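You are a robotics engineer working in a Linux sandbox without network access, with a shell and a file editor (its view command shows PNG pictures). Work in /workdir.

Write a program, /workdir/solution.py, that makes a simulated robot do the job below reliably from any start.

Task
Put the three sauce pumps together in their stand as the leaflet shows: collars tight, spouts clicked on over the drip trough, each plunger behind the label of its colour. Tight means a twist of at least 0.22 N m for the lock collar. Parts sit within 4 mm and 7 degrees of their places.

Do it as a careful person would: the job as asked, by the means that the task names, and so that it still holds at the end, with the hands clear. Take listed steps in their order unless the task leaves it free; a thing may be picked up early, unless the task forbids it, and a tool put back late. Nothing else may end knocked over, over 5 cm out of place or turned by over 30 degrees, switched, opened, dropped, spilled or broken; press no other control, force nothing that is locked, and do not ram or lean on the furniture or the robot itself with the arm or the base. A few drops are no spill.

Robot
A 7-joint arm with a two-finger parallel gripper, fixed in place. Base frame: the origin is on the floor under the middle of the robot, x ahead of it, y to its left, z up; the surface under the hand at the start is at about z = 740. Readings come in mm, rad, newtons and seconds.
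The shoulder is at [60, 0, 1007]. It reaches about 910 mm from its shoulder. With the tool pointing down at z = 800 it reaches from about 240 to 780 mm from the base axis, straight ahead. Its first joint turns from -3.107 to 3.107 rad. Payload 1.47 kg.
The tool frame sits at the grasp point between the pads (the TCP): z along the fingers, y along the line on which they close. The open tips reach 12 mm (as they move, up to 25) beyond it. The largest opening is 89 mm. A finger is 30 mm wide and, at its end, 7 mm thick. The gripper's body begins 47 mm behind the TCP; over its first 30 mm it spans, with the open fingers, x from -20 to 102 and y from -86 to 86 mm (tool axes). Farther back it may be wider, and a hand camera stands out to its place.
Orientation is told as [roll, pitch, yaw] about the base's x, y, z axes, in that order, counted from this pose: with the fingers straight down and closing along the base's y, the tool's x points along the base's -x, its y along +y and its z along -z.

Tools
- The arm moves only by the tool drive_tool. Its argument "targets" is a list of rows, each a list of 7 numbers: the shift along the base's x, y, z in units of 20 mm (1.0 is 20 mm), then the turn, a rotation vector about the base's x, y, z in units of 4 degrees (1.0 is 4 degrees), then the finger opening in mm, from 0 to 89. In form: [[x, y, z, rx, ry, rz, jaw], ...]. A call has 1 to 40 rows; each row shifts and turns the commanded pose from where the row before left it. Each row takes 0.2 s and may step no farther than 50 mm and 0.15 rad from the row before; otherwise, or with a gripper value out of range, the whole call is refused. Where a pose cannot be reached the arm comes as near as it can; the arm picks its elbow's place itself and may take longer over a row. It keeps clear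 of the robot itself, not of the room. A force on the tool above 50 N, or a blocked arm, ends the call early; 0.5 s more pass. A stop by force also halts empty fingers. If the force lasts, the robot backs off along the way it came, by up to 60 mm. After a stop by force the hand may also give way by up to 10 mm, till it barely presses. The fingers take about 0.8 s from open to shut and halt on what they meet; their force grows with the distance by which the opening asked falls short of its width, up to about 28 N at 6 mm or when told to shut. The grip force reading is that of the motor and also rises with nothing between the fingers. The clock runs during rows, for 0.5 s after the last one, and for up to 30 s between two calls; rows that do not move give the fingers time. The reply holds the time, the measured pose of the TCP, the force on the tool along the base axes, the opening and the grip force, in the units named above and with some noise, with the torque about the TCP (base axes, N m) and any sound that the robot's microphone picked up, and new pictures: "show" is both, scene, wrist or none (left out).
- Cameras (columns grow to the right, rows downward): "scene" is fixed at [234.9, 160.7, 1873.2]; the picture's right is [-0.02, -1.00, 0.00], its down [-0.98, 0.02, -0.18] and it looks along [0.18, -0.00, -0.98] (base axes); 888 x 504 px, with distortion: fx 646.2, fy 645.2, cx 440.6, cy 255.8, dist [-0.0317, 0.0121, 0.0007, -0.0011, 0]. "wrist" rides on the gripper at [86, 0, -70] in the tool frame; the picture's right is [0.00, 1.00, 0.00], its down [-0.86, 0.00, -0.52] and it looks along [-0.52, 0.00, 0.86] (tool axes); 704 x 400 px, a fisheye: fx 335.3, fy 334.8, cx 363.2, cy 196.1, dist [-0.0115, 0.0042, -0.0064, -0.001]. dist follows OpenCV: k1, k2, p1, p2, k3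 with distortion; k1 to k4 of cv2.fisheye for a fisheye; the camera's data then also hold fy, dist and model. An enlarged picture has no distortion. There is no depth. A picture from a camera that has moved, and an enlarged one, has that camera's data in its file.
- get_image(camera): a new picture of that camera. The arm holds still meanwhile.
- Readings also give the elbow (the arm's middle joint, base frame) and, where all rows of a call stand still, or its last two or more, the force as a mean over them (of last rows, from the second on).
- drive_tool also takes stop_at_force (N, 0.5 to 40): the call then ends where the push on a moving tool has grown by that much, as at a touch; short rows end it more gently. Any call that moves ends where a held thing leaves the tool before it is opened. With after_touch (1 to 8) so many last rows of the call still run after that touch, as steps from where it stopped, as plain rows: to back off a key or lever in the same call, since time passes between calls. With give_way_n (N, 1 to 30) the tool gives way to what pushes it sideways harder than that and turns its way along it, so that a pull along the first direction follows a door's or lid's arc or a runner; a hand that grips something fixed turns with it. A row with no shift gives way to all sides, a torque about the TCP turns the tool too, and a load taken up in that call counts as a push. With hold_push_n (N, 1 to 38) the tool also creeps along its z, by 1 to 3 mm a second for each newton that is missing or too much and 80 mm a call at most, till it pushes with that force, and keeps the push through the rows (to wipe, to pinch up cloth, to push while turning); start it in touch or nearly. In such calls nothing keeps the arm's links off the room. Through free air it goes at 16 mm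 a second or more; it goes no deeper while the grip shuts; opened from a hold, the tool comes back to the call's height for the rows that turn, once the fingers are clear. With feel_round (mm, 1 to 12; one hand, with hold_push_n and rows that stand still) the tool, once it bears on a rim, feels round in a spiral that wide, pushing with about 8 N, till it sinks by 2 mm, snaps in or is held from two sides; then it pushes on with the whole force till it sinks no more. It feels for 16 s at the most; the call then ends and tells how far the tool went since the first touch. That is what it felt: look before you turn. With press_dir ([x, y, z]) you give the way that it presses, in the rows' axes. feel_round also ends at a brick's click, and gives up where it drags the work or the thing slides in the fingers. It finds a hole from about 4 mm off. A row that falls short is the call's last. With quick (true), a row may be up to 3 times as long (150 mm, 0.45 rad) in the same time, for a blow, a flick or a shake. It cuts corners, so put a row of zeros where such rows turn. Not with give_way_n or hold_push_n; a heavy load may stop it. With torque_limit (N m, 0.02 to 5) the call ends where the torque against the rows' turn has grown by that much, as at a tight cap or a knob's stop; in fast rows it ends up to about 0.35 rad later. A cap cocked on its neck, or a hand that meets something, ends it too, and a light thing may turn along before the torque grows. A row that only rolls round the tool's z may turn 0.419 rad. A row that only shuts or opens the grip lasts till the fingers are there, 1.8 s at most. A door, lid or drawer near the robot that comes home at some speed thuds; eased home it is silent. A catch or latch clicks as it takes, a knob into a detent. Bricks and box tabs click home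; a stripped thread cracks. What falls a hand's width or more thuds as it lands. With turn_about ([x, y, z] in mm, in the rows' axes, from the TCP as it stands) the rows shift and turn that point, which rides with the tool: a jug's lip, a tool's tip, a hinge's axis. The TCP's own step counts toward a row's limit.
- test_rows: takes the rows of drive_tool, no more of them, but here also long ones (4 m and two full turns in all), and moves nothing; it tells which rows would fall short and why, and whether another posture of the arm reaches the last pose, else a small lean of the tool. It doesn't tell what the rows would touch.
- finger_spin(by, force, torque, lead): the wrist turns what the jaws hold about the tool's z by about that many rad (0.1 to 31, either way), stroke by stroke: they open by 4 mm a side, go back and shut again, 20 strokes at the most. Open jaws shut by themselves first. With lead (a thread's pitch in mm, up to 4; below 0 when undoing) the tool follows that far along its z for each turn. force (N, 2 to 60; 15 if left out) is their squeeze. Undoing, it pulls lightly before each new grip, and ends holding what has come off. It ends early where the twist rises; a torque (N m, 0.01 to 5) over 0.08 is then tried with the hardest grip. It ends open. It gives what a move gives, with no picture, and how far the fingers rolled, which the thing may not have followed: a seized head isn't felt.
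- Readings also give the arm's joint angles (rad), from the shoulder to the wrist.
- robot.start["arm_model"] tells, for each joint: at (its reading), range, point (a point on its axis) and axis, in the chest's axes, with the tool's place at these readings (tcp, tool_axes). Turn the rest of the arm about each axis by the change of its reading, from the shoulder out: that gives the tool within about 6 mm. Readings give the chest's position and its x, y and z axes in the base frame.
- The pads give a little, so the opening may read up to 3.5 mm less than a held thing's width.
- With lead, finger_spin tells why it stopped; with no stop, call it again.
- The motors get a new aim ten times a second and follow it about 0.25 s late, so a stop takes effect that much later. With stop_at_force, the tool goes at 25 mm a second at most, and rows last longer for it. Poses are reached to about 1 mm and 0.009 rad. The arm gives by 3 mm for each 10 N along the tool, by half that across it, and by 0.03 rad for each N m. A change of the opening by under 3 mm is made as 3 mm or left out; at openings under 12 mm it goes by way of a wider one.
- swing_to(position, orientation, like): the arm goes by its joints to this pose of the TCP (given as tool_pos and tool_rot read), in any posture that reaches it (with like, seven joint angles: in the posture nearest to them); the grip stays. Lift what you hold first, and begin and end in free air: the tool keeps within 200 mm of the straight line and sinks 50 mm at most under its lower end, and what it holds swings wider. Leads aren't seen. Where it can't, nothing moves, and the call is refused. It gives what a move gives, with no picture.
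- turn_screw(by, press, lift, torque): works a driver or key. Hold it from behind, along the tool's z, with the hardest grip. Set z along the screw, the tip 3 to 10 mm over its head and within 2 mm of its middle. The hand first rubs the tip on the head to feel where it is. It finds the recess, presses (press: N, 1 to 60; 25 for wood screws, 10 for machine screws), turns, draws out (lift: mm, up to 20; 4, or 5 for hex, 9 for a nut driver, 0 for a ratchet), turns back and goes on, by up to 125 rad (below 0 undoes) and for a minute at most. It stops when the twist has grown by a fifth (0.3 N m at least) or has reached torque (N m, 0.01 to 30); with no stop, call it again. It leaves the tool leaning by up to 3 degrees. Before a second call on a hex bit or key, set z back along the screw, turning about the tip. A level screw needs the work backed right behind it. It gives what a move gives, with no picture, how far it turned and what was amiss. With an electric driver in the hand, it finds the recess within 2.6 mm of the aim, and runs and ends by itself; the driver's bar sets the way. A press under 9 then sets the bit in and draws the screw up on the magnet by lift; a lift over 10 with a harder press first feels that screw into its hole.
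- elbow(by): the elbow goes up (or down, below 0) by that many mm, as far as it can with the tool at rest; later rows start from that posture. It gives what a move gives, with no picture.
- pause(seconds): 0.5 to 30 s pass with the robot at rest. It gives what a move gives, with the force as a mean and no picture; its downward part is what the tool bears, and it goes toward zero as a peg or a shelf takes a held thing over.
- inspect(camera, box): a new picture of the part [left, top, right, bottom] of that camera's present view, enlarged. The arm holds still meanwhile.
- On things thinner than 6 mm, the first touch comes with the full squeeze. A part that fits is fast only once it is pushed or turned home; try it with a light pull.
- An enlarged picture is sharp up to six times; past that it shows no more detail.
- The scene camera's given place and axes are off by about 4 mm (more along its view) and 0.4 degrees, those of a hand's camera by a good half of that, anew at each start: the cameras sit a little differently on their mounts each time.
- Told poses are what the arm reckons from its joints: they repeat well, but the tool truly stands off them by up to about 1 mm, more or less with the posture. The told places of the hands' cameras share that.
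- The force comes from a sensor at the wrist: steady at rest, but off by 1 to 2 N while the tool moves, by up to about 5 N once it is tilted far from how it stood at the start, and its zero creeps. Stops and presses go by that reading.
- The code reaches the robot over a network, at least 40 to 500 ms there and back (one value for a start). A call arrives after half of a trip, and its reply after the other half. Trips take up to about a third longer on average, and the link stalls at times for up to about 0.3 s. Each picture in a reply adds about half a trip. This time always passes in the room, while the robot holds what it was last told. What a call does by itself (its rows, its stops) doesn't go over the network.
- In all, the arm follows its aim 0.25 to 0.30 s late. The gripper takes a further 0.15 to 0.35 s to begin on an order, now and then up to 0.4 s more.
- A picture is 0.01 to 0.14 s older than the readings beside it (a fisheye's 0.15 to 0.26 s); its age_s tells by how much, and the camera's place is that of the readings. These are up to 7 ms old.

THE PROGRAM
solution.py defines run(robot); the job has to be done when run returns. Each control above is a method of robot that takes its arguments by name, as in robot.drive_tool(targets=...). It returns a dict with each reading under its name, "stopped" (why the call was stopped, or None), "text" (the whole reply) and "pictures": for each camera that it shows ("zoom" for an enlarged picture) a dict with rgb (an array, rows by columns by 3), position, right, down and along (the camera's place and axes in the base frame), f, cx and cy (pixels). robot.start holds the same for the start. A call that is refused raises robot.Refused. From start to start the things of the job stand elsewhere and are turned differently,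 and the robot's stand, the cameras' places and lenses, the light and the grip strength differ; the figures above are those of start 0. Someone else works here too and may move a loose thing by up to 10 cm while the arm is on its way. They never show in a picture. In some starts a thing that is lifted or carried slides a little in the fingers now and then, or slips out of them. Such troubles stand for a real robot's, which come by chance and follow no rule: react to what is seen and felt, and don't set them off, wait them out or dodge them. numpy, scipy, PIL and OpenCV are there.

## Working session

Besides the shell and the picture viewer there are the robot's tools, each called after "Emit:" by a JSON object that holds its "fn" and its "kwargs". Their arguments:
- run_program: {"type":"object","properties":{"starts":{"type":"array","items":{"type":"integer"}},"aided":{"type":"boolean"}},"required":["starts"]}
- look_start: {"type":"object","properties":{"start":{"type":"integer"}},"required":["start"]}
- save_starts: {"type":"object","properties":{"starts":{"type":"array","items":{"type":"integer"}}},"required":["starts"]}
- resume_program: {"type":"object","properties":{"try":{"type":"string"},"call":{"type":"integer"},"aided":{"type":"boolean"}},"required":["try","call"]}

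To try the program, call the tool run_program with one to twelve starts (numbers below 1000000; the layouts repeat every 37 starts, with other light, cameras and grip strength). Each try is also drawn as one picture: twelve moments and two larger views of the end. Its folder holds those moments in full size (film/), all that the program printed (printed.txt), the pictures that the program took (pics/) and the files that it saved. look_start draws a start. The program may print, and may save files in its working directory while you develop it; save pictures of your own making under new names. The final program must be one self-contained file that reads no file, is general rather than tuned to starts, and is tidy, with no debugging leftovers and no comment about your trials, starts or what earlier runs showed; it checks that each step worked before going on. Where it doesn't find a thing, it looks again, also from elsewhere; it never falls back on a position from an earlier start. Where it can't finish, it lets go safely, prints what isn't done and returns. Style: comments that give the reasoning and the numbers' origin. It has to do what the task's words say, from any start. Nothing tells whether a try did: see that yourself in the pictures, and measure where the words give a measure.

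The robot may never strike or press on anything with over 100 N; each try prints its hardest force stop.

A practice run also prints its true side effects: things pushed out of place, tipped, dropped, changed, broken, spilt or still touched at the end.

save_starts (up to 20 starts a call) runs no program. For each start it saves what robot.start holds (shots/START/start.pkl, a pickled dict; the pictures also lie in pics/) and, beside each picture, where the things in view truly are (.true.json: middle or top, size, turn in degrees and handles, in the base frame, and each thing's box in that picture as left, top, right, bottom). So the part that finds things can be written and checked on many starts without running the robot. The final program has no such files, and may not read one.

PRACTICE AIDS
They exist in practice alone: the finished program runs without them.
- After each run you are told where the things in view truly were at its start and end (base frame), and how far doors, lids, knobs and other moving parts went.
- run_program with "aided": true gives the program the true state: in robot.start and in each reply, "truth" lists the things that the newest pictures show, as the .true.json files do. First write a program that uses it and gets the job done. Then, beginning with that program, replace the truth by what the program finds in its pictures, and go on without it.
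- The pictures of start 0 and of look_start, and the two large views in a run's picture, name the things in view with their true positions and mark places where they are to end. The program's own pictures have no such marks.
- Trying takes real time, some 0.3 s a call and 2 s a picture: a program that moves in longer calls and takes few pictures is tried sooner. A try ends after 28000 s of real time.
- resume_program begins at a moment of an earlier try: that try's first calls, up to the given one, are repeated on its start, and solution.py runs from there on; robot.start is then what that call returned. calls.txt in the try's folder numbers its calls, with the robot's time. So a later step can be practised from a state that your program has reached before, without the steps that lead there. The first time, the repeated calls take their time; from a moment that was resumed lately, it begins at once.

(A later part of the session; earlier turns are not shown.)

```bash
cd /workdir && ls -la . src dev tmp | head -120 && wc -l src/*.py
```

```text
.:
total 120
drwxr-xr-x  9 agent agent  4096 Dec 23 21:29 .
drwxr-xr-x 22 root  root   4096 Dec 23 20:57 ..
drwxr-xr-x  3 agent agent  4096 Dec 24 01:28 dev
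drwxr-xr-x  2 agent agent  4096 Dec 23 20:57 pics
drwxr-xr-x 23 agent agent  4096 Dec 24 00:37 runs
drwxr-xr-x 39 agent agent  4096 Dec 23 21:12 shots
-rw-r--r--  1 agent agent 83082 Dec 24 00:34 solution.py
drwxr-xr-x  2 agent agent  4096 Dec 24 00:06 src
drwxr-xr-x  3 agent agent  4096 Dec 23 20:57 start0
drwxr-xr-x  2 agent agent  4096 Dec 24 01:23 tmp

dev:
total 28
drwxr-xr-x 3 agent agent 4096 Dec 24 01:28 .
drwxr-xr-x 9 agent agent 4096 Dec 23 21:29 ..
-rw-r--r-- 1 agent agent 2262 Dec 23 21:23 base0.py
-rw-r--r-- 1 agent agent 2718 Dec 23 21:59 m1.py
-rw-r--r-- 1 agent agent 1059 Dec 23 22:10 s1.py
drwxr-xr-x 2 agent agent 4096 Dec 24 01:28 src_013
-rw-r--r-- 1 agent agent 1543 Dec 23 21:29 t.py

src:
total 116
drwxr-xr-x 2 agent agent  4096 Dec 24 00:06 .
drwxr-xr-x 9 agent agent  4096 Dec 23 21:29 ..
-rw-r--r-- 1 agent agent  4620 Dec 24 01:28 10_geometry.py
-rw-r--r-- 1 agent agent   380 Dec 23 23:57 15_debug.py
-rw-r--r-- 1 agent agent 13906 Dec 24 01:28 20_shapes.py
-rw-r--r-- 1 agent agent  8561 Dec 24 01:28 30_vision.py
-rw-r--r-- 1 agent agent  7769 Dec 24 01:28 35_search.py
-rw-r--r-- 1 agent agent 14929 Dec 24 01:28 40_world.py
-rw-r--r-- 1 agent agent  6462 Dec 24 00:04 50_arm.py
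-rw-r--r-- 1 agent agent 11462 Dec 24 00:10 55_plan.py
-rw-r--r-- 1 agent agent 22541 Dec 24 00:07 60_job.py

tmp:
total 17272
drwxr-xr-x 2 agent agent    4096 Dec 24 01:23 .
drwxr-xr-x 9 agent agent    4096 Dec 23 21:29 ..
-rw-r--r-- 1 agent agent   83082 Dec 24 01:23 _sol.py
-rw-r--r-- 1 agent agent     936 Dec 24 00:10 a.py
-rw-r--r-- 1 agent agent     318 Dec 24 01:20 a1.py
-rw-r--r-- 1 agent agent    1105 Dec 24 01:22 a2.py
-rw-r--r-- 1 agent agent    1538 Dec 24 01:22 a3.py
-rw-r--r-- 1 agent agent     939 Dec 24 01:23 a4.py
-rw-r--r-- 1 agent agent    2268 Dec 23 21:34 ba.py
-rw-r--r-- 1 agent agent     894 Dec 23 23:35 c1.py
-rw-r--r-- 1 agent agent    1251 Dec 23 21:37 cal.py
-rw-r--r-- 1 agent agent     538 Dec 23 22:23 d1.py
-rw-r--r-- 1 agent agent    1593 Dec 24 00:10 d2.py
-rw-r--r-- 1 agent agent     256 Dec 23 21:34 fix0.npy
-rw-r--r-- 1 agent agent     256 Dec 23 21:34 fix9.npy
-rw-r--r-- 1 agent agent     256 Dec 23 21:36 fix9b.npy
-rw-r--r-- 1 agent agent     256 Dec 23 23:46 fix_012_start1.npy
-rw-r--r-- 1 agent agent     256 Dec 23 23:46 fix_012_start16.npy
-rw-r--r-- 1 agent agent     256 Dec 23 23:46 fix_012_start19.npy
-rw-r--r-- 1 agent agent     256 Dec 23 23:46 fix_012_start22.npy
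-rw-r--r-- 1 agent agent     256 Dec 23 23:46 fix_012_start3.npy
-rw-r--r-- 1 agent agent     256 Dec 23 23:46 fix_012_start4.npy
-rw-r--r-- 1 agent agent     256 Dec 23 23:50 fix_46.npy
-rw-r--r-- 1 agent agent    5053 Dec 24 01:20 lib.py
-rw-r--r-- 1 agent agent    2353 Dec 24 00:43 load.txt
-rw-r--r-- 1 agent agent    3572 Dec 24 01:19 load2.txt
-rw-r--r-- 1 agent agent 1429332 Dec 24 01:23 m1.png
-rw-r--r-- 1 agent agent 3359858 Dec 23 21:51 m2.png
-rw-r--r-- 1 agent agent     790 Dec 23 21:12 mont.py
-rw-r--r-- 1 agent agent     199 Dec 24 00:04 p1.py
-rw-r--r-- 1 agent agent    1584 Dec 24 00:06 p2.py
-rw-r--r-- 1 agent agent    2199 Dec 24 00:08 p3.py
-rw-r--r-- 1 agent agent     937 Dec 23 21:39 reach.py
-rw-r--r-- 1 agent agent     822 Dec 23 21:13 tr.py
-rw-r--r-- 1 agent agent     951 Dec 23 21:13 tr2.py
-rw-r--r-- 1 agent agent    2105 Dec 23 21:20 vw.py
-rw-r--r-- 1 agent agent 2123699 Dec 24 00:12 w_012_start1.png
-rw-r--r-- 1 agent agent 1997980 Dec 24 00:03 w_012_start16.png
-rw-r--r-- 1 agent agent 2155581 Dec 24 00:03 w_012_start19.png
-rw-r--r-- 1 agent agent 2176270 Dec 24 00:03 w_012_start22.png
-rw-r--r-- 1 agent agent 2152177 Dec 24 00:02 w_012_start3.png
-rw-r--r-- 1 agent agent 1994816 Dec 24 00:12 w_012_start4.png
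-rw-r--r-- 1 agent agent    4180 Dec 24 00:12 world_012_start1.pkl
-rw-r--r-- 1 agent agent    4180 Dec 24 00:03 world_012_start16.pkl
-rw-r--r-- 1 agent agent    4180 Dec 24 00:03 world_012_start19.pkl
-rw-r--r-- 1 agent agent    4180 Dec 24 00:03 world_012_start22.pkl
-rw-r--r-- 1 agent agent    4180 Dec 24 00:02 world_012_start3.pkl
-rw-r--r-- 1 agent agent    4180 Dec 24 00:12 world_012_start4.pkl
-rw-r--r-- 1 agent agent     257 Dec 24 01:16 z1.py
  138 src/10_geometry.py
    4 src/15_debug.py
  263 src/20_shapes.py
  161 src/30_vision.py
  140 src/35_search.py
  283 src/40_world.py
  133 src/50_arm.py
  199 src/55_plan.py
  435 src/60_job.py
 1756 total
```

```bash
cd /workdir && cat src/00*.py src/10_geometry.py src/15_debug.py src/20_shapes.py
```

```text
import functools
import itertools

import cv2
import numpy as np
from scipy.spatial import ConvexHull
from scipy.spatial.transform import Rotation

# ---------------------------------------------------------------------------------------------
# Geometry. Lengths are in mm, and a pose is a 4 x 4 matrix in the base frame unless said so.
# ---------------------------------------------------------------------------------------------

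X, Y, Z = np.eye(3)
DOWN = np.diag([-1.0, 1.0, -1.0])       # the tool's axes when it reads [0, 0, 0]
inv, norm, rad = np.linalg.inv, np.linalg.norm, np.radians


def unit(v):
    return v / np.maximum(norm(v, axis=-1, keepdims=True), 1e-9)


def turn(axis, degrees=None):
    """Rotation matrix of a rotation vector, or of an axis and an angle in degrees."""
    vector = np.asarray(axis, float) * (1.0 if degrees is None else rad(degrees))
    return cv2.Rodrigues(vector)[0]


def rotvec(R):
    return Rotation.from_matrix(R).as_rotvec()


def swing(a, b):
    """The smallest rotation that takes direction a to direction b."""
    c = np.cross(a, b)
    return turn(unit(c) * np.arctan2(norm(c), np.dot(a, b)))


def angle(a, b):
    return np.degrees(np.arctan2(norm(np.cross(a, b)), np.dot(a, b)))


def pose(p=(0, 0, 0), R=np.eye(3)):
    T = np.eye(4)
    T[:3, :3], T[:3, 3] = R, p
    return T


def nudge(v):
    """Pose of a small shift v[:3] and turn v[3:]."""
    return pose(v[:3], turn(v[3:]))


def shifted(T, d):
    return pose(T[:3, 3] + d, T[:3, :3])


def apply(T, points):
    return np.asarray(points, float) @ T[:3, :3].T + T[:3, 3]


def heading(v):
    return np.degrees(np.arctan2(v[1], v[0]))


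def wrap(degrees):
    return (degrees + 180.0) % 360.0 - 180.0


class Solid:
    """A box, or a cylinder about its own z, for clearances and for what hides what."""

    def __init__(self, T, half, is_round=False):
        self.T, self.half, self.is_round = T, np.asarray(half, float), is_round

    def at(self, T):
        return Solid(T @ self.T, self.half, self.is_round)

    @property
    def top(self):
        return self.T[2, 3] + np.abs(self.T[2, :3]) @ self.half

    def local(self, points):
        return (points - self.T[:3, 3]) @ self.T[:3, :3]

    def distance(self, points):
        """From the surface to each point; below 0 inside."""
        x, y, z = np.moveaxis(np.abs(self.local(points)), -1, 0)
        if self.is_round:
            beyond = np.hypot(x, y) - self.half[0], z - self.half[2]
        else:
            beyond = x - self.half[0], y - self.half[1], z - self.half[2]
        return (np.sqrt(sum(np.maximum(d, 0) ** 2 for d in beyond))
                + np.minimum(functools.reduce(np.maximum, beyond), 0))

    def skin(self, step=12.0):
        """Points on the surface, about that far apart."""
        ticks = [np.linspace(-h, h, 2 + int(2 * h / step)) for h in self.half]
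        if self.is_round:
            points = [(self.half[0] * np.cos(a), self.half[0] * np.sin(a), z)
                      for a in rad(np.arange(0, 360, 30)) for z in ticks[2]]
        else:
            points = np.array(list(itertools.product(*ticks)))
            points = points[(np.abs(points) > self.half - 1e-6).any(1)]
        return apply(self.T, points)

    def hides(self, points, eye, grow):
        """Which of the points lie behind this solid, grown by that much, as seen from the eye."""
        o = self.local(eye)
        d = self.local(points) - o
        d[np.abs(d) < 1e-9] = 1e-9
        half = np.maximum(self.half + grow, 0.05)
        a, b = (-half - o) / d, (half - o) / d
        first = functools.reduce(np.maximum, np.minimum(a, b).T)
        last = functools.reduce(np.minimum, np.maximum(a, b).T)
        if self.is_round:
            dd, od = (d[:, :2] ** 2).sum(1), d[:, :2] @ o[:2]
            square = od ** 2 - dd * (o[:2] @ o[:2] - half[0] ** 2)
            root = np.sqrt(np.maximum(square, 0))
            first = np.maximum(first, (-od - root) / dd)
            last = np.minimum(last, (-od + root) / dd)
        return (first < last) & (first < 1) & (last > 0)


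def box(x, y, z):
    """Solid between the given (low, high) bounds."""
    low, high = np.array([x, y, z], float).T
    return Solid(pose((low + high) / 2), np.abs(high - low) / 2)


def cylinder(a, b, radius):
    a, b = np.asarray(a, float), np.asarray(b, float)
    return Solid(pose((a + b) / 2, swing(Z, unit(b - a))), (radius, radius, norm(b - a) / 2), True)


def distance(solids, points):
    return functools.reduce(np.minimum, (s.distance(points) for s in solids),
                            np.full(points.shape[:-1], 1e4))

import pickle, time #DBG
LOG = {"on": True, "looks": [], "t": 0.0, "n": 0} #DBG
def log(*items): #DBG
    if LOG["on"]: print("[%.0f p%d]" % (LOG["t"], LOG["n"]), *[np.round(x, 1).tolist() if isinstance(x, np.ndarray) else round(float(x), 2) if isinstance(x, (float, np.floating)) else x for x in items], file=open("log.txt", "a") if LOG["on"] is True else None, flush=True) #DBG

# ---------------------------------------------------------------------------------------------
# The parts, measured on enlarged pictures. Each has its origin in the middle of its foot, z up
# and x toward the back of the stand, as it will sit there.
# ---------------------------------------------------------------------------------------------

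def line(a, b, sign=0, step=2.5):
    """Edge points: place, direction, and sign (1: brighter on the left, seen from above)."""
    a, b = np.asarray(a, float), np.asarray(b, float)
    n = max(1, round(norm(b - a) / step))
    places = a + (np.arange(n)[:, None] + 0.5) / n * (b - a)
    return np.column_stack([places, np.tile([*unit(b - a), sign], (n, 1))])


def ring(radius, z, x=0.0, y=0.0, sign=0, step=2.0, arc=(0, 360)):
    n = max(2, round(rad(arc[1] - arc[0]) * radius / step))
    a = rad(arc[0] + (np.arange(n) + 0.5) / n * (arc[1] - arc[0]))
    c, s, one = np.cos(a), np.sin(a), np.ones(n)
    return np.column_stack([x + radius * c, y + radius * s, z * one, -s, c, 0 * one, sign * one])


def outline(length, width, z, corner=0.0, x=0.0, y=0.0, sign=0, step=2.5):
    """A level rectangle with rounded corners; sign 1 means that it is brighter inside."""
    edges = []
    for k, (a, b) in enumerate([(length / 2, width / 2), (width / 2, length / 2)] * 2):
        side = line((a, corner - b, z), (a, b - corner, z), sign, step)
        if corner:
            side = np.vstack([side, ring(corner, z, a - corner, b - corner, sign, step, (0, 90))])
        R = turn(Z, 90 * k)
        edges.append(np.column_stack([side[:, :3] @ R.T + [x, y, 0], side[:, 3:6] @ R.T, side[:, 6]]))
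    return np.vstack(edges)


def uprights(length, width, z, x=0.0, step=2.0):
    return np.vstack([line((x + i * length / 2, j * width / 2, z[0]),
                           (x + i * length / 2, j * width / 2, z[1]), step=step)
                      for i in (-1, 1) for j in (-1, 1)])


def rod(a, b, radius, far_radius=None):
    """Points along a round piece: place, direction, radius, and how the radius grows."""
    points = line(a, b, step=2.0 if far_radius is None else 0.8)[:, :6]
    slope = 0.0 if far_radius is None else (far_radius - radius) / norm(np.subtract(b, a))
    radii = radius + slope * norm(points[:, :3] - a, axis=1)
    return np.column_stack([points, radii, slope + 0 * radii])


def bend(x, z, start):
    """The spout's tube on a quarter turn of 12 mm radius about (x, z), as three short rods."""
    places = [(x + 12 * np.cos(a), 0, z + 12 * np.sin(a)) for a in rad(start + np.arange(0, 91, 30))]
    return [(a, b, 5) for a, b in zip(places, places[1:])]


def spots(x, y, z):
    return np.array(list(itertools.product(*map(np.atleast_1d, (x, y, z)))), float)


class Shape:
    """What a thing looks like and what room it takes.

    edges: its fixed edges. fine: those that show only from near. skyline: those that show only
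    against the background. rods: round pieces, whose outline depends on the viewpoint; if `boxy`,
    they are just its rounded corners. tone, paint: its colour, and points that show it. par: the
    share of its edges that a good picture shows. period: the turn about its z after which it looks
    the same (0 if round). fallen: the other ways in which it can come to rest.
    """

    def __init__(self, name, solids, edges, tone, paint, par, fine=(), skyline=(), rods=(),
                 boxy=False, period=360, fallen=()):
        self.name, self.solids, self.par, self.boxy = name, solids, par, boxy
        self.edges, self.fine, self.skyline = (np.vstack([np.zeros((0, 7)), *e])
                                               for e in (edges, fine, skyline))
        self.tone, self.paint, self.period = tone, paint, period
        self.rods = np.vstack([np.zeros((0, 8)), *(rod(*r) for r in rods)])
        self.skin = np.vstack([s.skin() for s in solids])
        self.middle = (self.skin.min(0) + self.skin.max(0)) / 2
        self.radius = norm(self.skin - self.middle, axis=1).max()
        self.likes = np.array([pose(R=turn(Z, a)) for a in range(0, 360, period or 15)])
        self.rests = [self.laid(R) for R in [np.eye(3), *fallen]]

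    def laid(self, R):
        """The pose so turned that has the middle over the origin and the lowest point at z = 0."""
        return pose((*(-R @ self.middle)[:2], -(self.skin @ R[2]).min()), R)

    def leanings(self):
        """All other ways up, about 22 degrees apart, for a part that leans on something."""
        ups = [rest[2, :3] for rest in self.rests]
        for tilt in np.arange(22.5, 180, 22.5):
            for way in np.linspace(0, 360, 4 * round(4 * np.sin(rad(tilt))), endpoint=False):
                up = turn(Z, way) @ turn(Y, tilt) @ Z
                if (self.likes[:, :3, :3] @ up @ np.transpose(ups)).max() < np.cos(rad(12)):
                    ups.append(up)
        return [self.laid(swing(up, Z)) for up in ups[len(self.rests):]]

    def at(self, T):
        return [s.at(T) for s in self.solids]

    def edges_from(self, eye, near=False):
        axis, along, radius, slope = np.split(self.rods, [3, 6, 7], axis=1)
        ahead = ((eye - axis) * along).sum(1, keepdims=True)
        out = eye - axis - ahead * along
        cos = np.clip((radius + slope * ahead) / (norm(out, axis=1, keepdims=True) + 1e-9), -1, 1)
        toward, aside = unit(out) * cos, np.cross(along, unit(out)) * np.sqrt(1 - cos ** 2)
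        outlines = []
        for side in (toward - aside, toward + aside):
            real = (side * axis > 0)[:, :2].all(1) if self.boxy else np.abs(cos[:, 0]) < 0.9
            outlines.append(np.column_stack([axis + radius * side, unit(along + slope * side),
                                             0 * radius])[real])
        beyond = np.cross(self.skyline[:, 3:6], eye - self.skyline[:, :3])[:, 2] > 0
        edges = np.vstack([self.edges, self.fine[:None if near else 0], self.skyline[beyond], *outlines])
        return edges[:, :3], edges[:, 3:6], edges[:, 6]


TABLE, MAT = 740.0, 8.0                 # the table's height and the thickness of its two mats
PITCH = 90.0                            # between the stand's three bays
BAYS = (PITCH, 0.0, -PITCH)
LABELS = [spots([-39.6, -31.4], y + np.linspace(-33, 33, 6), 38) for y in BAYS]
STAND = Shape(
    "stand",
    [box((-113, 113), (-140, 140), (0, 9))]
    + [box(x, (-134.5, 134.5), (0, 38)) for x in ((-41.5, -29.7), (99.7, 111.5))]
    + [box((-41.5, 111.5), (k * a, k * b), (0, 38))
       for a, b in ((32.2, 57.8), (122.2, 134.5)) for k in (-1, 1)],
    [outline(11, 76, 38, x=-35.5, y=y) for y in BAYS]
    + [outline(153, 269, 38, x=35)] + [outline(129.4, 64.4, 38, x=35, y=y) for y in BAYS],
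    "coloured", np.vstack(LABELS), 0.65)
TROUGH = Shape(
    "drip trough",
    [box((-20, 20), (-125, 125), (0, 20))],
    [outline(40, 250, 0, 5, sign=-1)],
    "dark", spots([-13, 13], [-120, -112, -60, 0, 60, 112, 120], 15), 0.72, period=180,
    skyline=[outline(40, 250, 19.7, 5, sign=-1)],
    fine=[outline(39.4, 249.4, 20, 5, sign=1)]
    + [line((-12, y + 2.1 * k, 20), (12, y + 2.1 * k, 20), -k, step=8)          # the slats
       for y in 8.08 * (np.arange(30) - 14.5) for k in (-1, 1)],
    fallen=[turn(Y, 90), turn(Y, 180)])
JAR = Shape(
    "jar",
    [box((-60, 60), (y - 1.25, y + 1.25), (0, 110)) for y in (-26.75, 26.75)]
    + [box((x - 1.25, x + 1.25), (-28, 28), (0, 110)) for x in (-58.75, 58.75)]
    + [box((-60, 60), (-28, 28), (0, 3))],
    [outline(120, 56, 110, 7, sign=1), outline(115, 51, 110, 4.5, sign=-1), outline(120, 56, 0, 7)],
    "pale", spots([-48, -16, 16, 48], [-18, 18], [15, 100]), 0.75, period=180, boxy=True,
    rods=[((x, y, 4), (x, y, 106), 7) for x in (-53, 53) for y in (-21, 21)],
    fallen=[turn(X, 90), turn(Y, 90), turn(X, 180)])
NECK, PORT = 18.0, -40.0                # where they are along the lid
LID = Shape(
    "lid",
    [box((-62, 62), (-30, 30), (8, 16)), box((-57, 57), (-25, 25), (0, 8)),
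     cylinder((NECK, 0, 16), (NECK, 0, 27), 16), box((PORT - 5, PORT + 5), (-5, 5), (16, 25))],
    [ring(15.7, 27, NECK, sign=1), ring(13.4, 27, NECK, sign=-1), outline(124, 60, 8.7, 8, sign=-1),
     outline(10, 10, 16, x=PORT, sign=-1, step=1.5), ring(13, 0, NECK)],
    "dark", spots([-55, -25, 0, 25, 55], [-24, 24], 12), 0.78,
    skyline=[outline(124, 60, 15.3, 8, sign=-1)],
    fine=[outline(122.6, 58.6, 16, 7.3, sign=1), outline(10, 10, 24, x=PORT, step=1.5),
          uprights(10, 10, (16.5, 23.5), PORT, 1.5)],
    fallen=[turn(Y, 182)])
BARREL = Shape(
    "barrel",
    [cylinder((0, 0, 22), (0, 0, 129), 12), cylinder((0, 0, 113), (0, 0, 116), 16),
     cylinder((0, 0, 17), (0, 0, 22), 8), cylinder((0, 0, 0), (0, 0, 17), 4.3)],
    [ring(12, 129, step=1.5), ring(7.2, 129, sign=-1, step=1.2), ring(16, 116), ring(16, 113, step=3),
     ring(4.3, 0, step=0.8)],
    "pale", np.vstack([ring(10, 127, step=7)[:, :3], ring(8, 100, step=12)[:, :3]]), 0.83, period=0,
    rods=[((0, 0, 24), (0, 0, 112), 12), ((0, 0, 117), (0, 0, 128), 12), ((0, 0, 1), (0, 0, 11), 4.3),
          ((0, 0, 13), (0, 0, 21.5), 5, 11.3)],
    fallen=[turn(Y, 87.5)])
COLLAR = Shape(
    "collar",
    [cylinder((0, 0, 0), (0, 0, 16), 22.8)],
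    [ring(22.3, 16), ring(13.2, 16, step=1.0), ring(22.3, 0)],
    "pale", ring(18, 15, step=8)[:, :3], 0.88, period=0, rods=[((0, 0, 1), (0, 0, 15), 22.5)],
    fallen=[turn(Y, 90), turn(Y, 180)])
SPOUT = Shape(
    "spout",
    [box((-10, 10), (-10, 10), (0, 28)), cylinder((0, 0, 28), (0, 0, 52), 5),
     cylinder((-2, 0, 54), (-72, 0, 54), 5), cylinder((-74, 0, 38), (-74, 0, 52), 5)],
    [outline(20, 20, 28, step=1.3), outline(20, 20, 0), uprights(20, 20, (1, 27))],
    "pale", np.vstack([spots([-7, 7], [-7, 7], [8, 25]), spots([-15, -30, -45, -60], 0, 54)]), 0.85,
    rods=[((0, 0, 30), (0, 0, 42), 5), *bend(-12, 42, 0), ((-12, 0, 54), (-62, 0, 54), 5),
          *bend(-62, 42, 90), ((-74, 0, 38), (-74, 0, 42), 5)],
    fallen=[turn(Y, -29), turn(X, 93), turn(X, -93)])
PLUNGER = Shape(
    "plunger",
    [cylinder((0, 0, 80), (0, 0, 91), 17), cylinder((0, 0, 50), (0, 0, 80), 9.7),
     cylinder((0, 0, 0), (0, 0, 50), 6.5)],
    [ring(16.8, 90, step=1.5), ring(16.8, 80, step=1.5), ring(6.4, 0, step=1.0)],
    "coloured", np.vstack([ring(12, 86, step=8)[:, :3], ring(5, 86, step=8)[:, :3]]), 0.8, period=0,
    rods=[((0, 0, 2), (0, 0, 48), 6.4), ((0, 0, 80), (0, 0, 90), 16.8)], fallen=[turn(Y, 82.5)])

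# Things that are only in the way: two mats, one of them with holders, the leaflet and a basket.
HOLDERS = [(x, y, r, top) for x, r, top in ((122, 15.5, 59), (68, 10.5, 43)) for y in (101, 39, -23)]
PEGS = [(14, y, 5, 17) for y in (101, 39, -23)]
TRAY = Shape(
    "tray",
    [box((-150, 150), (-129, 129), (0, MAT))]
    + [cylinder((x, y, MAT), (x, y, top), r) for x, y, r, top in HOLDERS + PEGS],
    [outline(299, 258, MAT, sign=-1)] + [ring(r, top, x, y) for x, y, r, top in HOLDERS],
    "teal", spots(np.linspace(-140, 140, 5), [-66, 8, 70, 122], MAT), 0.6)
PLAIN_MAT = Shape(
    "mat",
    [box((-149, 149), (-130, 130), (0, MAT))],
    [outline(298, 260, MAT, sign=-1)],
    "teal", spots(np.linspace(-140, 140, 7), np.linspace(-122, 122, 7), MAT), 0.5, period=180)
LEAN = turn(Y, 30)
LEAFLET = Shape(
    "leaflet",
    [box((0, 4), (-210, 210), (0, 310)).at(pose(R=LEAN)), box((0, 185), (-210, 210), (0, 4)),
     box((90, 170), (-170, 170), (0, 160))],
    [line(LEAN @ (0, -201, z), LEAN @ (0, 201, z), step=5) for z in (16, 102.5, 189.5)]
    + [line(LEAN @ (0, y, z - 2), LEAN @ (0, y, z + 2), step=1)
       for y in (-201, -100.5, 0, 100.5, 201) for z in (40, 75, 125, 165) if z > 100 or y % 201 == 0],
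    "pale", spots(0, np.linspace(-190, 190, 7), [12, 100]) @ LEAN.T, 0.75)
BASKET = Shape(
    "basket",
    [box((-145, 145), (-110, 110), (0, 88))],
    [outline(288, 218, 88, 20, sign=1, step=4), outline(280, 210, 88, 16, sign=-1, step=4)],
    "pale", outline(284, 214, 88, 18, step=50)[:, :3], 0.75, period=180)


# ---------------------------------------------------------------------------------------------
# The hand, in the tool frame.
# ---------------------------------------------------------------------------------------------

OPEN = 89.0
CAMERA = pose((86, 0, -70), np.array([[0, -0.856, -0.517], [1, 0, 0], [0, -0.517, 0.856]]))


def tip(jaw):
    """How far the finger tips reach beyond the TCP. They swing on links of 55 mm, which gives
    the stated 12 mm when open and 25 mm at the most."""
    return np.sqrt(55.0 ** 2 - (jaw / 2 - 9.0) ** 2) - 30.0


def hand_solids(jaw):
    """What the hand hides from its own camera."""
    end, solids = tip(jaw), [box((-22, 22), (-52, 52), (-150, -45))]
    for side in (-1, 1):
        solids += [box((-15, 15), (side * jaw / 2, side * (jaw / 2 + 7)), (end - 40, end)),
                   box((-10, 10), (side * jaw / 2, side * (jaw / 2 + 14)), (end - 40, end - 14)),
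                   box((-16, 16), (side * (jaw / 2 - 8), side * (jaw / 2 + 34)), (end - 80, end - 40))]
    return solids


def hand_balls(jaw):
    """The hand and wrist as balls (x, y, z, radius); the first FINGER_BALLS are the fingers."""
    end, half = tip(jaw), jaw / 2
    fingers = [(x, half + 3.5, end - z, 3.5) for x in (-11.5, -4, 4, 11.5)
               for z in (3.5, 11, 19, 27, 35)]
    fingers += [(x, half + 9.5, end - z, 4) for x in (-6, 6) for z in (19, 27, 35)]
    links = [(x, half + y, end - z, 8) for x in (-8, 8)
             for y, z in ((10, 47), (18, 57), (26, 67), (33, 80), (0, 56))]
    body = [(0, y, -67, 20) for y in (-33, -16, 0, 16, 33)]
    body += [(0, y, z, r) for y in (-22, 22) for z, r in ((-90, 30), (-115, 36))]
    body += [(0, 0, z, 48) for z in (-150, -185, -220, -255)]
    body += [(86, 0, -70, 23), (68, 0, -92, 10), (54, 0, -106, 10)]
    both = np.array([1, -1, 1, 1])
    return np.vstack([fingers, fingers * both, links, links * both, body])


FINGER_BALLS = 52
cat: 'src/00*.py': No such file or directory
```

```bash
cd /workdir && cat src/30_vision.py src/35_search.py
```

```text
# ---------------------------------------------------------------------------------------------
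# Vision: pictures, and the fitting of a shape's edges to them.
# ---------------------------------------------------------------------------------------------

class View:
    """One picture of the hand camera. `fix` corrects the camera's told place on its mount."""

    def __init__(self, picture, fix, tool=None, jaw=None):
        axes = np.column_stack([picture[k] for k in ("right", "down", "along")])
        self.told = pose(picture["position"], Rotation.from_matrix(axes).as_matrix())
        self.camera = self.told @ fix
        self.tool, self.jaw = tool, jaw
        self.focal = np.array([picture["f"], picture.get("fy", picture["f"])])
        self.centre = np.array([picture["cx"], picture["cy"]]) - 0.5    # to pixel centres
        self.fisheye = np.array(picture["dist"]) if picture.get("model") == "fisheye" else None
        self.rgb = cv2.GaussianBlur(np.asarray(picture["rgb"], np.float32), (0, 0), 0.8)
        self.hand = [] if tool is None else [s.at(tool) for s in hand_solids(jaw)]

    @property
    def eye(self):
        return self.camera[:3, 3]

    def project(self, points, camera=None):
        camera = self.camera if camera is None else camera
        p = (points - camera[:3, 3]) @ camera[:3, :3]
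        if self.fisheye is None:
            return p[..., :2] / np.maximum(p[..., 2:], 1.0) * self.focal + self.centre
        r = norm(p[..., :2], axis=-1, keepdims=True) + 1e-9
        t = np.minimum(np.arctan2(r, p[..., 2:]), 1.3)
        t = t * (1 + sum(k * t ** (2 * i + 2) for i, k in enumerate(self.fisheye)))
        return p[..., :2] / r * t * self.focal + self.centre

    def within(self, pixels, border=4):
        height, width = self.rgb.shape[:2]
        return ((pixels > border) & (pixels < [width - 1 - border, height - 1 - border])).all(-1)

    def shows(self, points, own=(), others=()):
        """Which points are in the picture and not hidden. A part's own solids are shrunk so that
        they spare its edges; the others are grown, as their outlines would pass for its edges."""
        seen = self.within(self.project(points))
        for solids, grow in ((own, -0.7), (self.hand, 1.0), (others, 0.7)):
            for s in solids:
                seen &= ~s.hides(points, self.eye, grow)
        return seen

    def share(self, shape, T, others):
        """How much of the edges that the shape turns to the camera is in sight."""
        points = apply(T, shape.edges_from(apply(inv(T), self.eye))[0])
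        facing = ~np.any([s.hides(points, self.eye, -0.7) for s in shape.at(T)], axis=0)
        return self.shows(points[facing], (), others).sum() / max(facing.sum(), 1)

    def sample(self, image, pixels):
        flat = pixels.astype(np.float32).reshape(-1, pixels.shape[-2], 2)
        values = cv2.remap(image, flat[..., 0], flat[..., 1], cv2.INTER_LINEAR,
                           borderMode=cv2.BORDER_REPLICATE)
        return values.reshape(pixels.shape[:-1] + image.shape[2:])


class Traces:
    """The edges that a picture has across each visible edge point of a shape, within `reach`."""

    def __init__(self, view, camera, shape, T, reach, others):
        self.view = view
        eye = apply(inv(T), view.eye)
        points, along, signs = shape.edges_from(eye, view.focal[0] / norm(eye - shape.middle) > 1.6)
        world = apply(T, points)
        seen = view.shows(world, shape.at(T), others)
        self.pixels = view.project(world, camera)
        step = view.project(apply(T, points + along), camera) - self.pixels
        self.scale = view.focal[0] / norm(world - view.eye, axis=1)       # pixels in a mm
        seen &= norm(step, axis=1) > 0.25 * self.scale                    # not seen end-on
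        self.points, self.pixels, self.scale = points[seen], self.pixels[seen], self.scale[seen]
        self.count = len(self.points)
        if not self.count:
            return
        step, signs = step[seen], signs[seen] * (eye[2] > self.points[:, 2])
        self.normal = unit(step) @ [[0, -1], [1, 0]]
        n = int(np.ceil(reach * np.median(self.scale) / 0.7)) + 3
        across = np.arange(-n, n + 1) * 0.7
        lines = self.pixels[:, None] + across[:, None] * self.normal[:, None]
        profile = np.mean([view.sample(view.rgb, lines + k * step[:, None])
                           for k in (-0.9, -0.3, 0.3, 0.9)], axis=0)
        slope = (profile[:, 2:] - profile[:, :-2]) / 1.4
        size = norm(slope, axis=-1)
        before, here, after = size[:, :-2], size[:, 1:-1], size[:, 2:]
        peak = (here > before) & (here >= after)
        peak &= signs[:, None] * slope[:, 1:-1].sum(-1) >= 0
        bend = np.minimum(before - 2 * here + after, -1e-9)
        offsets = across[2:-2] + 0.7 * np.clip(0.5 * (before - after) / bend, -0.5, 0.5)
        # As a share of the brightness an edge is as strong on the black lid as on the white jar.
        # Grain gives slopes of about 0.005 a pixel and a plain edge 0.05 or more.
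        contrast = here / (profile[:, 2:-2].mean(-1) + 25.0)
        strength = peak * contrast ** 2 / (contrast ** 2 + 0.025 ** 2)
        best = np.argsort(-strength, axis=1)[:, :8]
        self.offsets = np.take_along_axis(offsets, best, 1) / self.scale[:, None]
        self.strength = np.take_along_axis(strength, best, 1)

    def shift(self, T, camera):
        """How far (mm) each point would move across its edge."""
        moved = self.view.project(apply(T, self.points), camera) - self.pixels
        return (moved * self.normal).sum(1) / self.scale

    def nearest(self, shift, spread):
        """For each point so moved: how far off its likeliest edge lies, and how far to trust it."""
        gaps = self.offsets - shift[:, None]
        spread = np.maximum(spread, 0.8 / self.scale)[:, None]
        trust = self.strength * np.exp(-0.5 * (gaps / spread) ** 2)
        best = np.arange(self.count), trust.argmax(1)
        return gaps[best], trust[best]


def fit(shape, T, views, slack, reach=3.0, others=(), frame=None, sway=0.0, mount=None):
    """Move pose T till the shape's edges lie on those of the pictures. Gives the pose, and for
    each visible edge point how well the pictures bear it out, from 0 to 1.

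    slack: how far T may be off (3 shifts in mm, 3 turns in degrees) along the axes of `frame`,
    by default the base's axes at the shape's middle. sway: how far (degrees) each picture may be
    off on its own, as the arm's errors differ with its posture. mount: the slack of the camera on
    its mount; the views' cameras are then corrected too.
    """
    frame = pose(apply(T, shape.middle)) if frame is None else frame
    local = inv(frame) @ T
    slack = np.vstack([slack, np.zeros(6) if mount is None else mount]
                      + [(0, 0, 0, sway, sway, 0)] * len(views)) * [1, 1, 1, *rad([1] * 3)]
    free = slack > 0
    steps = np.eye(slack.size)[free.ravel()].reshape(-1, *slack.shape)
    prior, v = np.diag(slack[free] ** -2.0), np.zeros(slack.shape)

    def placed(v):
        return frame @ nudge(v[0]) @ local

    def camera(v, k):
        return views[k].camera @ nudge(v[1] + v[2 + k])

    for spreads in ([reach, reach * 0.7, reach * 0.5], [min(reach * 0.4, 1.2), 0.8, 0.6],
                    [0.5, 0.4, 0.3]):
        traces = []
        for k, view in enumerate(views):
            t = Traces(view, camera(v, k), shape, placed(v), 2.2 * spreads[0], others)
            if t.count:
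                traces.append((t, np.column_stack([
                    t.shift(placed(v + d * 1e-4), camera(v + d * 1e-4, k)) / 1e-4
                    if d[[0, 1, 2 + k]].any() else np.zeros(t.count) for d in steps])))
        if sum(t.count for t, _ in traces) < 12:
            return T, np.zeros(1)
        change = np.zeros(len(steps))
        for spread in np.repeat(spreads, 3):
            H, g = prior, -prior @ (v[free] + change)
            for t, J in traces:
                gaps, trust = t.nearest(J @ change, spread)
                # Neighbouring points err alike, so a picture counts as 40 measurements of 0.3 mm.
                w = trust * 40.0 / max(t.count, 60) / max(0.3, spread, 0.6 / t.scale.mean()) ** 2
                H, g = H + (J.T * w) @ J, g + (J.T * w) @ gaps
            change += np.linalg.solve(H, g)
        v[free] += change
    if mount is not None:
        for view in views:
            view.camera = view.camera @ nudge(v[1])
    return placed(v), np.concatenate([t.nearest(J @ change, 0.6)[1] for t, J in traces])


# ---------------------------------------------------------------------------------------------
# Finding things: their colours, and a search for their outlines in a picture from above.
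# ---------------------------------------------------------------------------------------------

def table_white(views):
    """The table's colour, which tells the light's brightness and cast: it is most of what is
    bright and nearly grey."""
    rgb = np.concatenate([view.rgb[::8, ::8].reshape(-1, 3) for view in views])
    rgb = rgb[(np.ptp(rgb, axis=1) < 0.3 * rgb.max(1)) & (rgb.max(1) < 253)]
    return np.median(rgb[rgb[:, 1] >= 0.75 * np.percentile(rgb[:, 1], 90)], axis=0)


def has_tone(rgb, tone):
    """For colours relative to the table's. The mats have half as much red as green, and even the
    brown knob has 1.5 times as much red as blue; the lids are a third as bright as the table."""
    r, g, b = np.moveaxis(rgb + 0.04, -1, 0)
    teal, coloured = g > 1.3 * r, r > 1.3 * b
    grey = ~teal & ~coloured
    return {"teal": teal, "coloured": coloured & (r > 0.2),
            "dark": grey & (g < 0.6), "pale": grey & (g > 0.3)}[tone]


COLOURS = {"red": 0.03, "brown": 0.32, "yellow": 0.8}      # their hues, in rising order


def hue(rgb):
    """Where green lies between blue and red, in the most coloured third of the samples. Highlights
    and white print add the same to all three, which leaves this as it is."""
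    r, g, b = np.median(rgb[np.argsort(rgb[:, 2] - rgb[:, 0])[:1 + len(rgb) // 3]], axis=0)
    return (g - b) / max(r - b, 0.01)


def total(maps):
    """Sum of maps that go up to 10: 25 of them fit in a byte, which adds up fastest."""
    return sum(functools.reduce(np.add, maps[k:k + 25]).astype(np.float32)
               for k in range(0, len(maps), 25))


class Chart:
    """A picture laid flat on the table, about a point, as maps of edges by direction and of tones.
    What is higher up looks the same there, only enlarged about the point under the camera."""

    BINS, UNSEEN = 24, 5

    def __init__(self, view, white, centre, radius):
        self.view, self.eye = view, view.eye
        self.cell = max(0.8, (self.eye[2] - TABLE) / view.focal[0])
        ticks = np.arange(-radius, radius, self.cell)
        self.corner, self.size = np.asarray(centre[:2]) - radius, 2 * radius
        grid = np.dstack(np.broadcast_arrays(centre[0] + ticks, centre[1] + ticks[:, None], TABLE))
        pixels = view.project(grid)
        self.coarse = grid[2::5, 2::5].copy()
        rgb = view.sample(view.rgb, pixels)
        self.rgb, log = rgb / white.astype(np.float32), np.log(rgb + 25.0)
        dx, dy = (cv2.Sobel(log, -1, *order, scale=1 / 8) for order in ((1, 0), (0, 1)))
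        xx, yy, xy = (dx * dx).sum(2), (dy * dy).sum(2), (dx * dy).sum(2)
        across = 0.5 * np.arctan2(2 * xy, xx - yy)
        across += np.pi * (np.cos(across) * dx.sum(2) + np.sin(across) * dy.sum(2) < 0)
        self.across, self.strength = across, (xx + yy) / (xx + yy + 0.02 ** 2)
        self.seen, self.maps = None, {}

    def covers(self, point):
        return np.abs(point[:2] - self.corner - self.size / 2).max() < self.size / 2

    def map(self, key):
        """How well each place suits a tone, or an edge (direction, signed or not), from 0 to 10."""
        if key not in self.maps:
            if isinstance(key, str):
                image = has_tone(self.rgb, key)
            else:
                cos = np.cos(self.across - np.float32(key[0] * 2 * np.pi / self.BINS))
                image = self.strength * np.square(np.square(np.maximum(cos, 0) if key[1] else cos)) ** 2
            self.maps[key] = np.where(self.seen, 10.4 * image, self.UNSEEN).astype(np.uint8)
        return self.maps[key]

    def layer(self, key, z, cell, border):
        """That map for things at height z, on a grid of this cell with a border round it."""
        image = self.map(key)
        gain = (self.eye[2] - TABLE) / (self.eye[2] - z)
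        if not isinstance(key, str):
            image = cv2.dilate(image, np.ones((1 + 2 * round(0.6 * cell / self.cell),) * 2, np.uint8))
        start = self.eye[:2] + (self.corner - border * cell - self.eye[:2]) * gain - self.corner
        M = np.column_stack([np.eye(2) * cell * gain, start]) / self.cell
        size = int(self.size / cell) + 2 * border
        return cv2.warpAffine(image, M, (size, size), borderValue=self.UNSEEN,
                              flags=cv2.INTER_LINEAR | cv2.WARP_INVERSE_MAP)

    def search(self, shape, poses, known, most):
        """The likeliest places and turns of the shape in each of these poses, with scores. What the
        known solids cover is blanked, so that their edges are not found a second time."""
        seen = self.view.shows(self.coarse.reshape(-1, 3), others=known).astype(np.uint8)
        self.seen = cv2.resize(seen.reshape(self.coarse.shape[:2]), self.across.shape) > 0
        found = [lead for T in poses for lead in self.slide(shape, T, most)]
        self.maps.clear()
        return found

    def slide(self, shape, T, most):
        """Try the shape in pose T at every place and turn."""
        above = np.array([0.0, 0.0, 1e5])
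        points, along, signs = shape.edges_from(apply(inv(T), above))
        points, along, signs = apply(T, points), along @ T[:3, :3].T, signs * (T[2, 2] > 0.9)
        # An upright edge has no direction of its own when seen from above.
        keep = (np.abs(along[:, 2]) < 0.9) & ~np.any(
            [s.hides(points, above, -0.7) for s in shape.at(T)], axis=0)
        across = np.arctan2(along[:, 1], along[:, 0]) + np.where(signs < 0, -1, 1) * np.pi / 2
        # Take up to 80 points, and more of the rare directions: short ends tell as much as long sides.
        kind = np.round(across * 8 / np.pi).astype(int) % 8
        share = np.cumsum(keep / np.sqrt(np.bincount(kind, keep)[kind] + 1))
        keep = np.unique(np.searchsorted(share, np.linspace(0.005, 0.995, 80) * share[-1]))
        across = across[keep]
        points = np.vstack([points[keep], apply(T, shape.paint)])
        reach = norm(points[:, :2], axis=1).max()
        cell = np.clip(reach / 35, 1.5, 2.5)
        border, size = int(reach / cell) + 2, int(self.size / cell)
        period = shape.period if abs(T[2, 2]) > 0.999 else 360
        yaws = np.arange(0, max(period, 1), np.degrees(1.6 * cell / reach))
        layers, best, best_yaw = {}, *np.zeros((2, size, size), np.float32)
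        heights = (np.round(points[:, 2] / 4) * 4).tolist()
        for yaw in yaws:
            cells = np.round(points @ turn(Z, yaw).T[:, :2] / cell).astype(int) + border
            bins = np.round((across + rad(yaw)) * self.BINS / 2 / np.pi).astype(int)
            keys = [(k % self.BINS, True) if sign else (k % (self.BINS // 2), False)
                    for k, sign in zip(bins.tolist(), signs[keep])] + [shape.tone] * len(shape.paint)
            pieces = []
            for key, (i, j), z in zip(keys, cells.tolist(), heights):
                if (key, z) not in layers:
                    layers[key, z] = self.layer(key, z, cell, border)
                pieces.append(layers[key, z][j:j + size, i:i + size])
            score = total(pieces[:len(keep)]) * total(pieces[len(keep):])
            best_yaw[score > best] = yaw
            np.maximum(best, score, out=best)
        best /= 100 * len(keep) * len(shape.paint)
        found = []
        while len(found) < most and best.max() > 0.31:
            j, i = np.unravel_index(best.argmax(), best.shape)
            place = (*(self.corner + cell * np.array([i, j])), 0)
            found.append((best[j, i], pose(place, turn(Z, best_yaw[j, i])) @ T))
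            cv2.circle(best, (int(i), int(j)), int(max(15, reach / 4) / cell), 0, -1)
        return found
```

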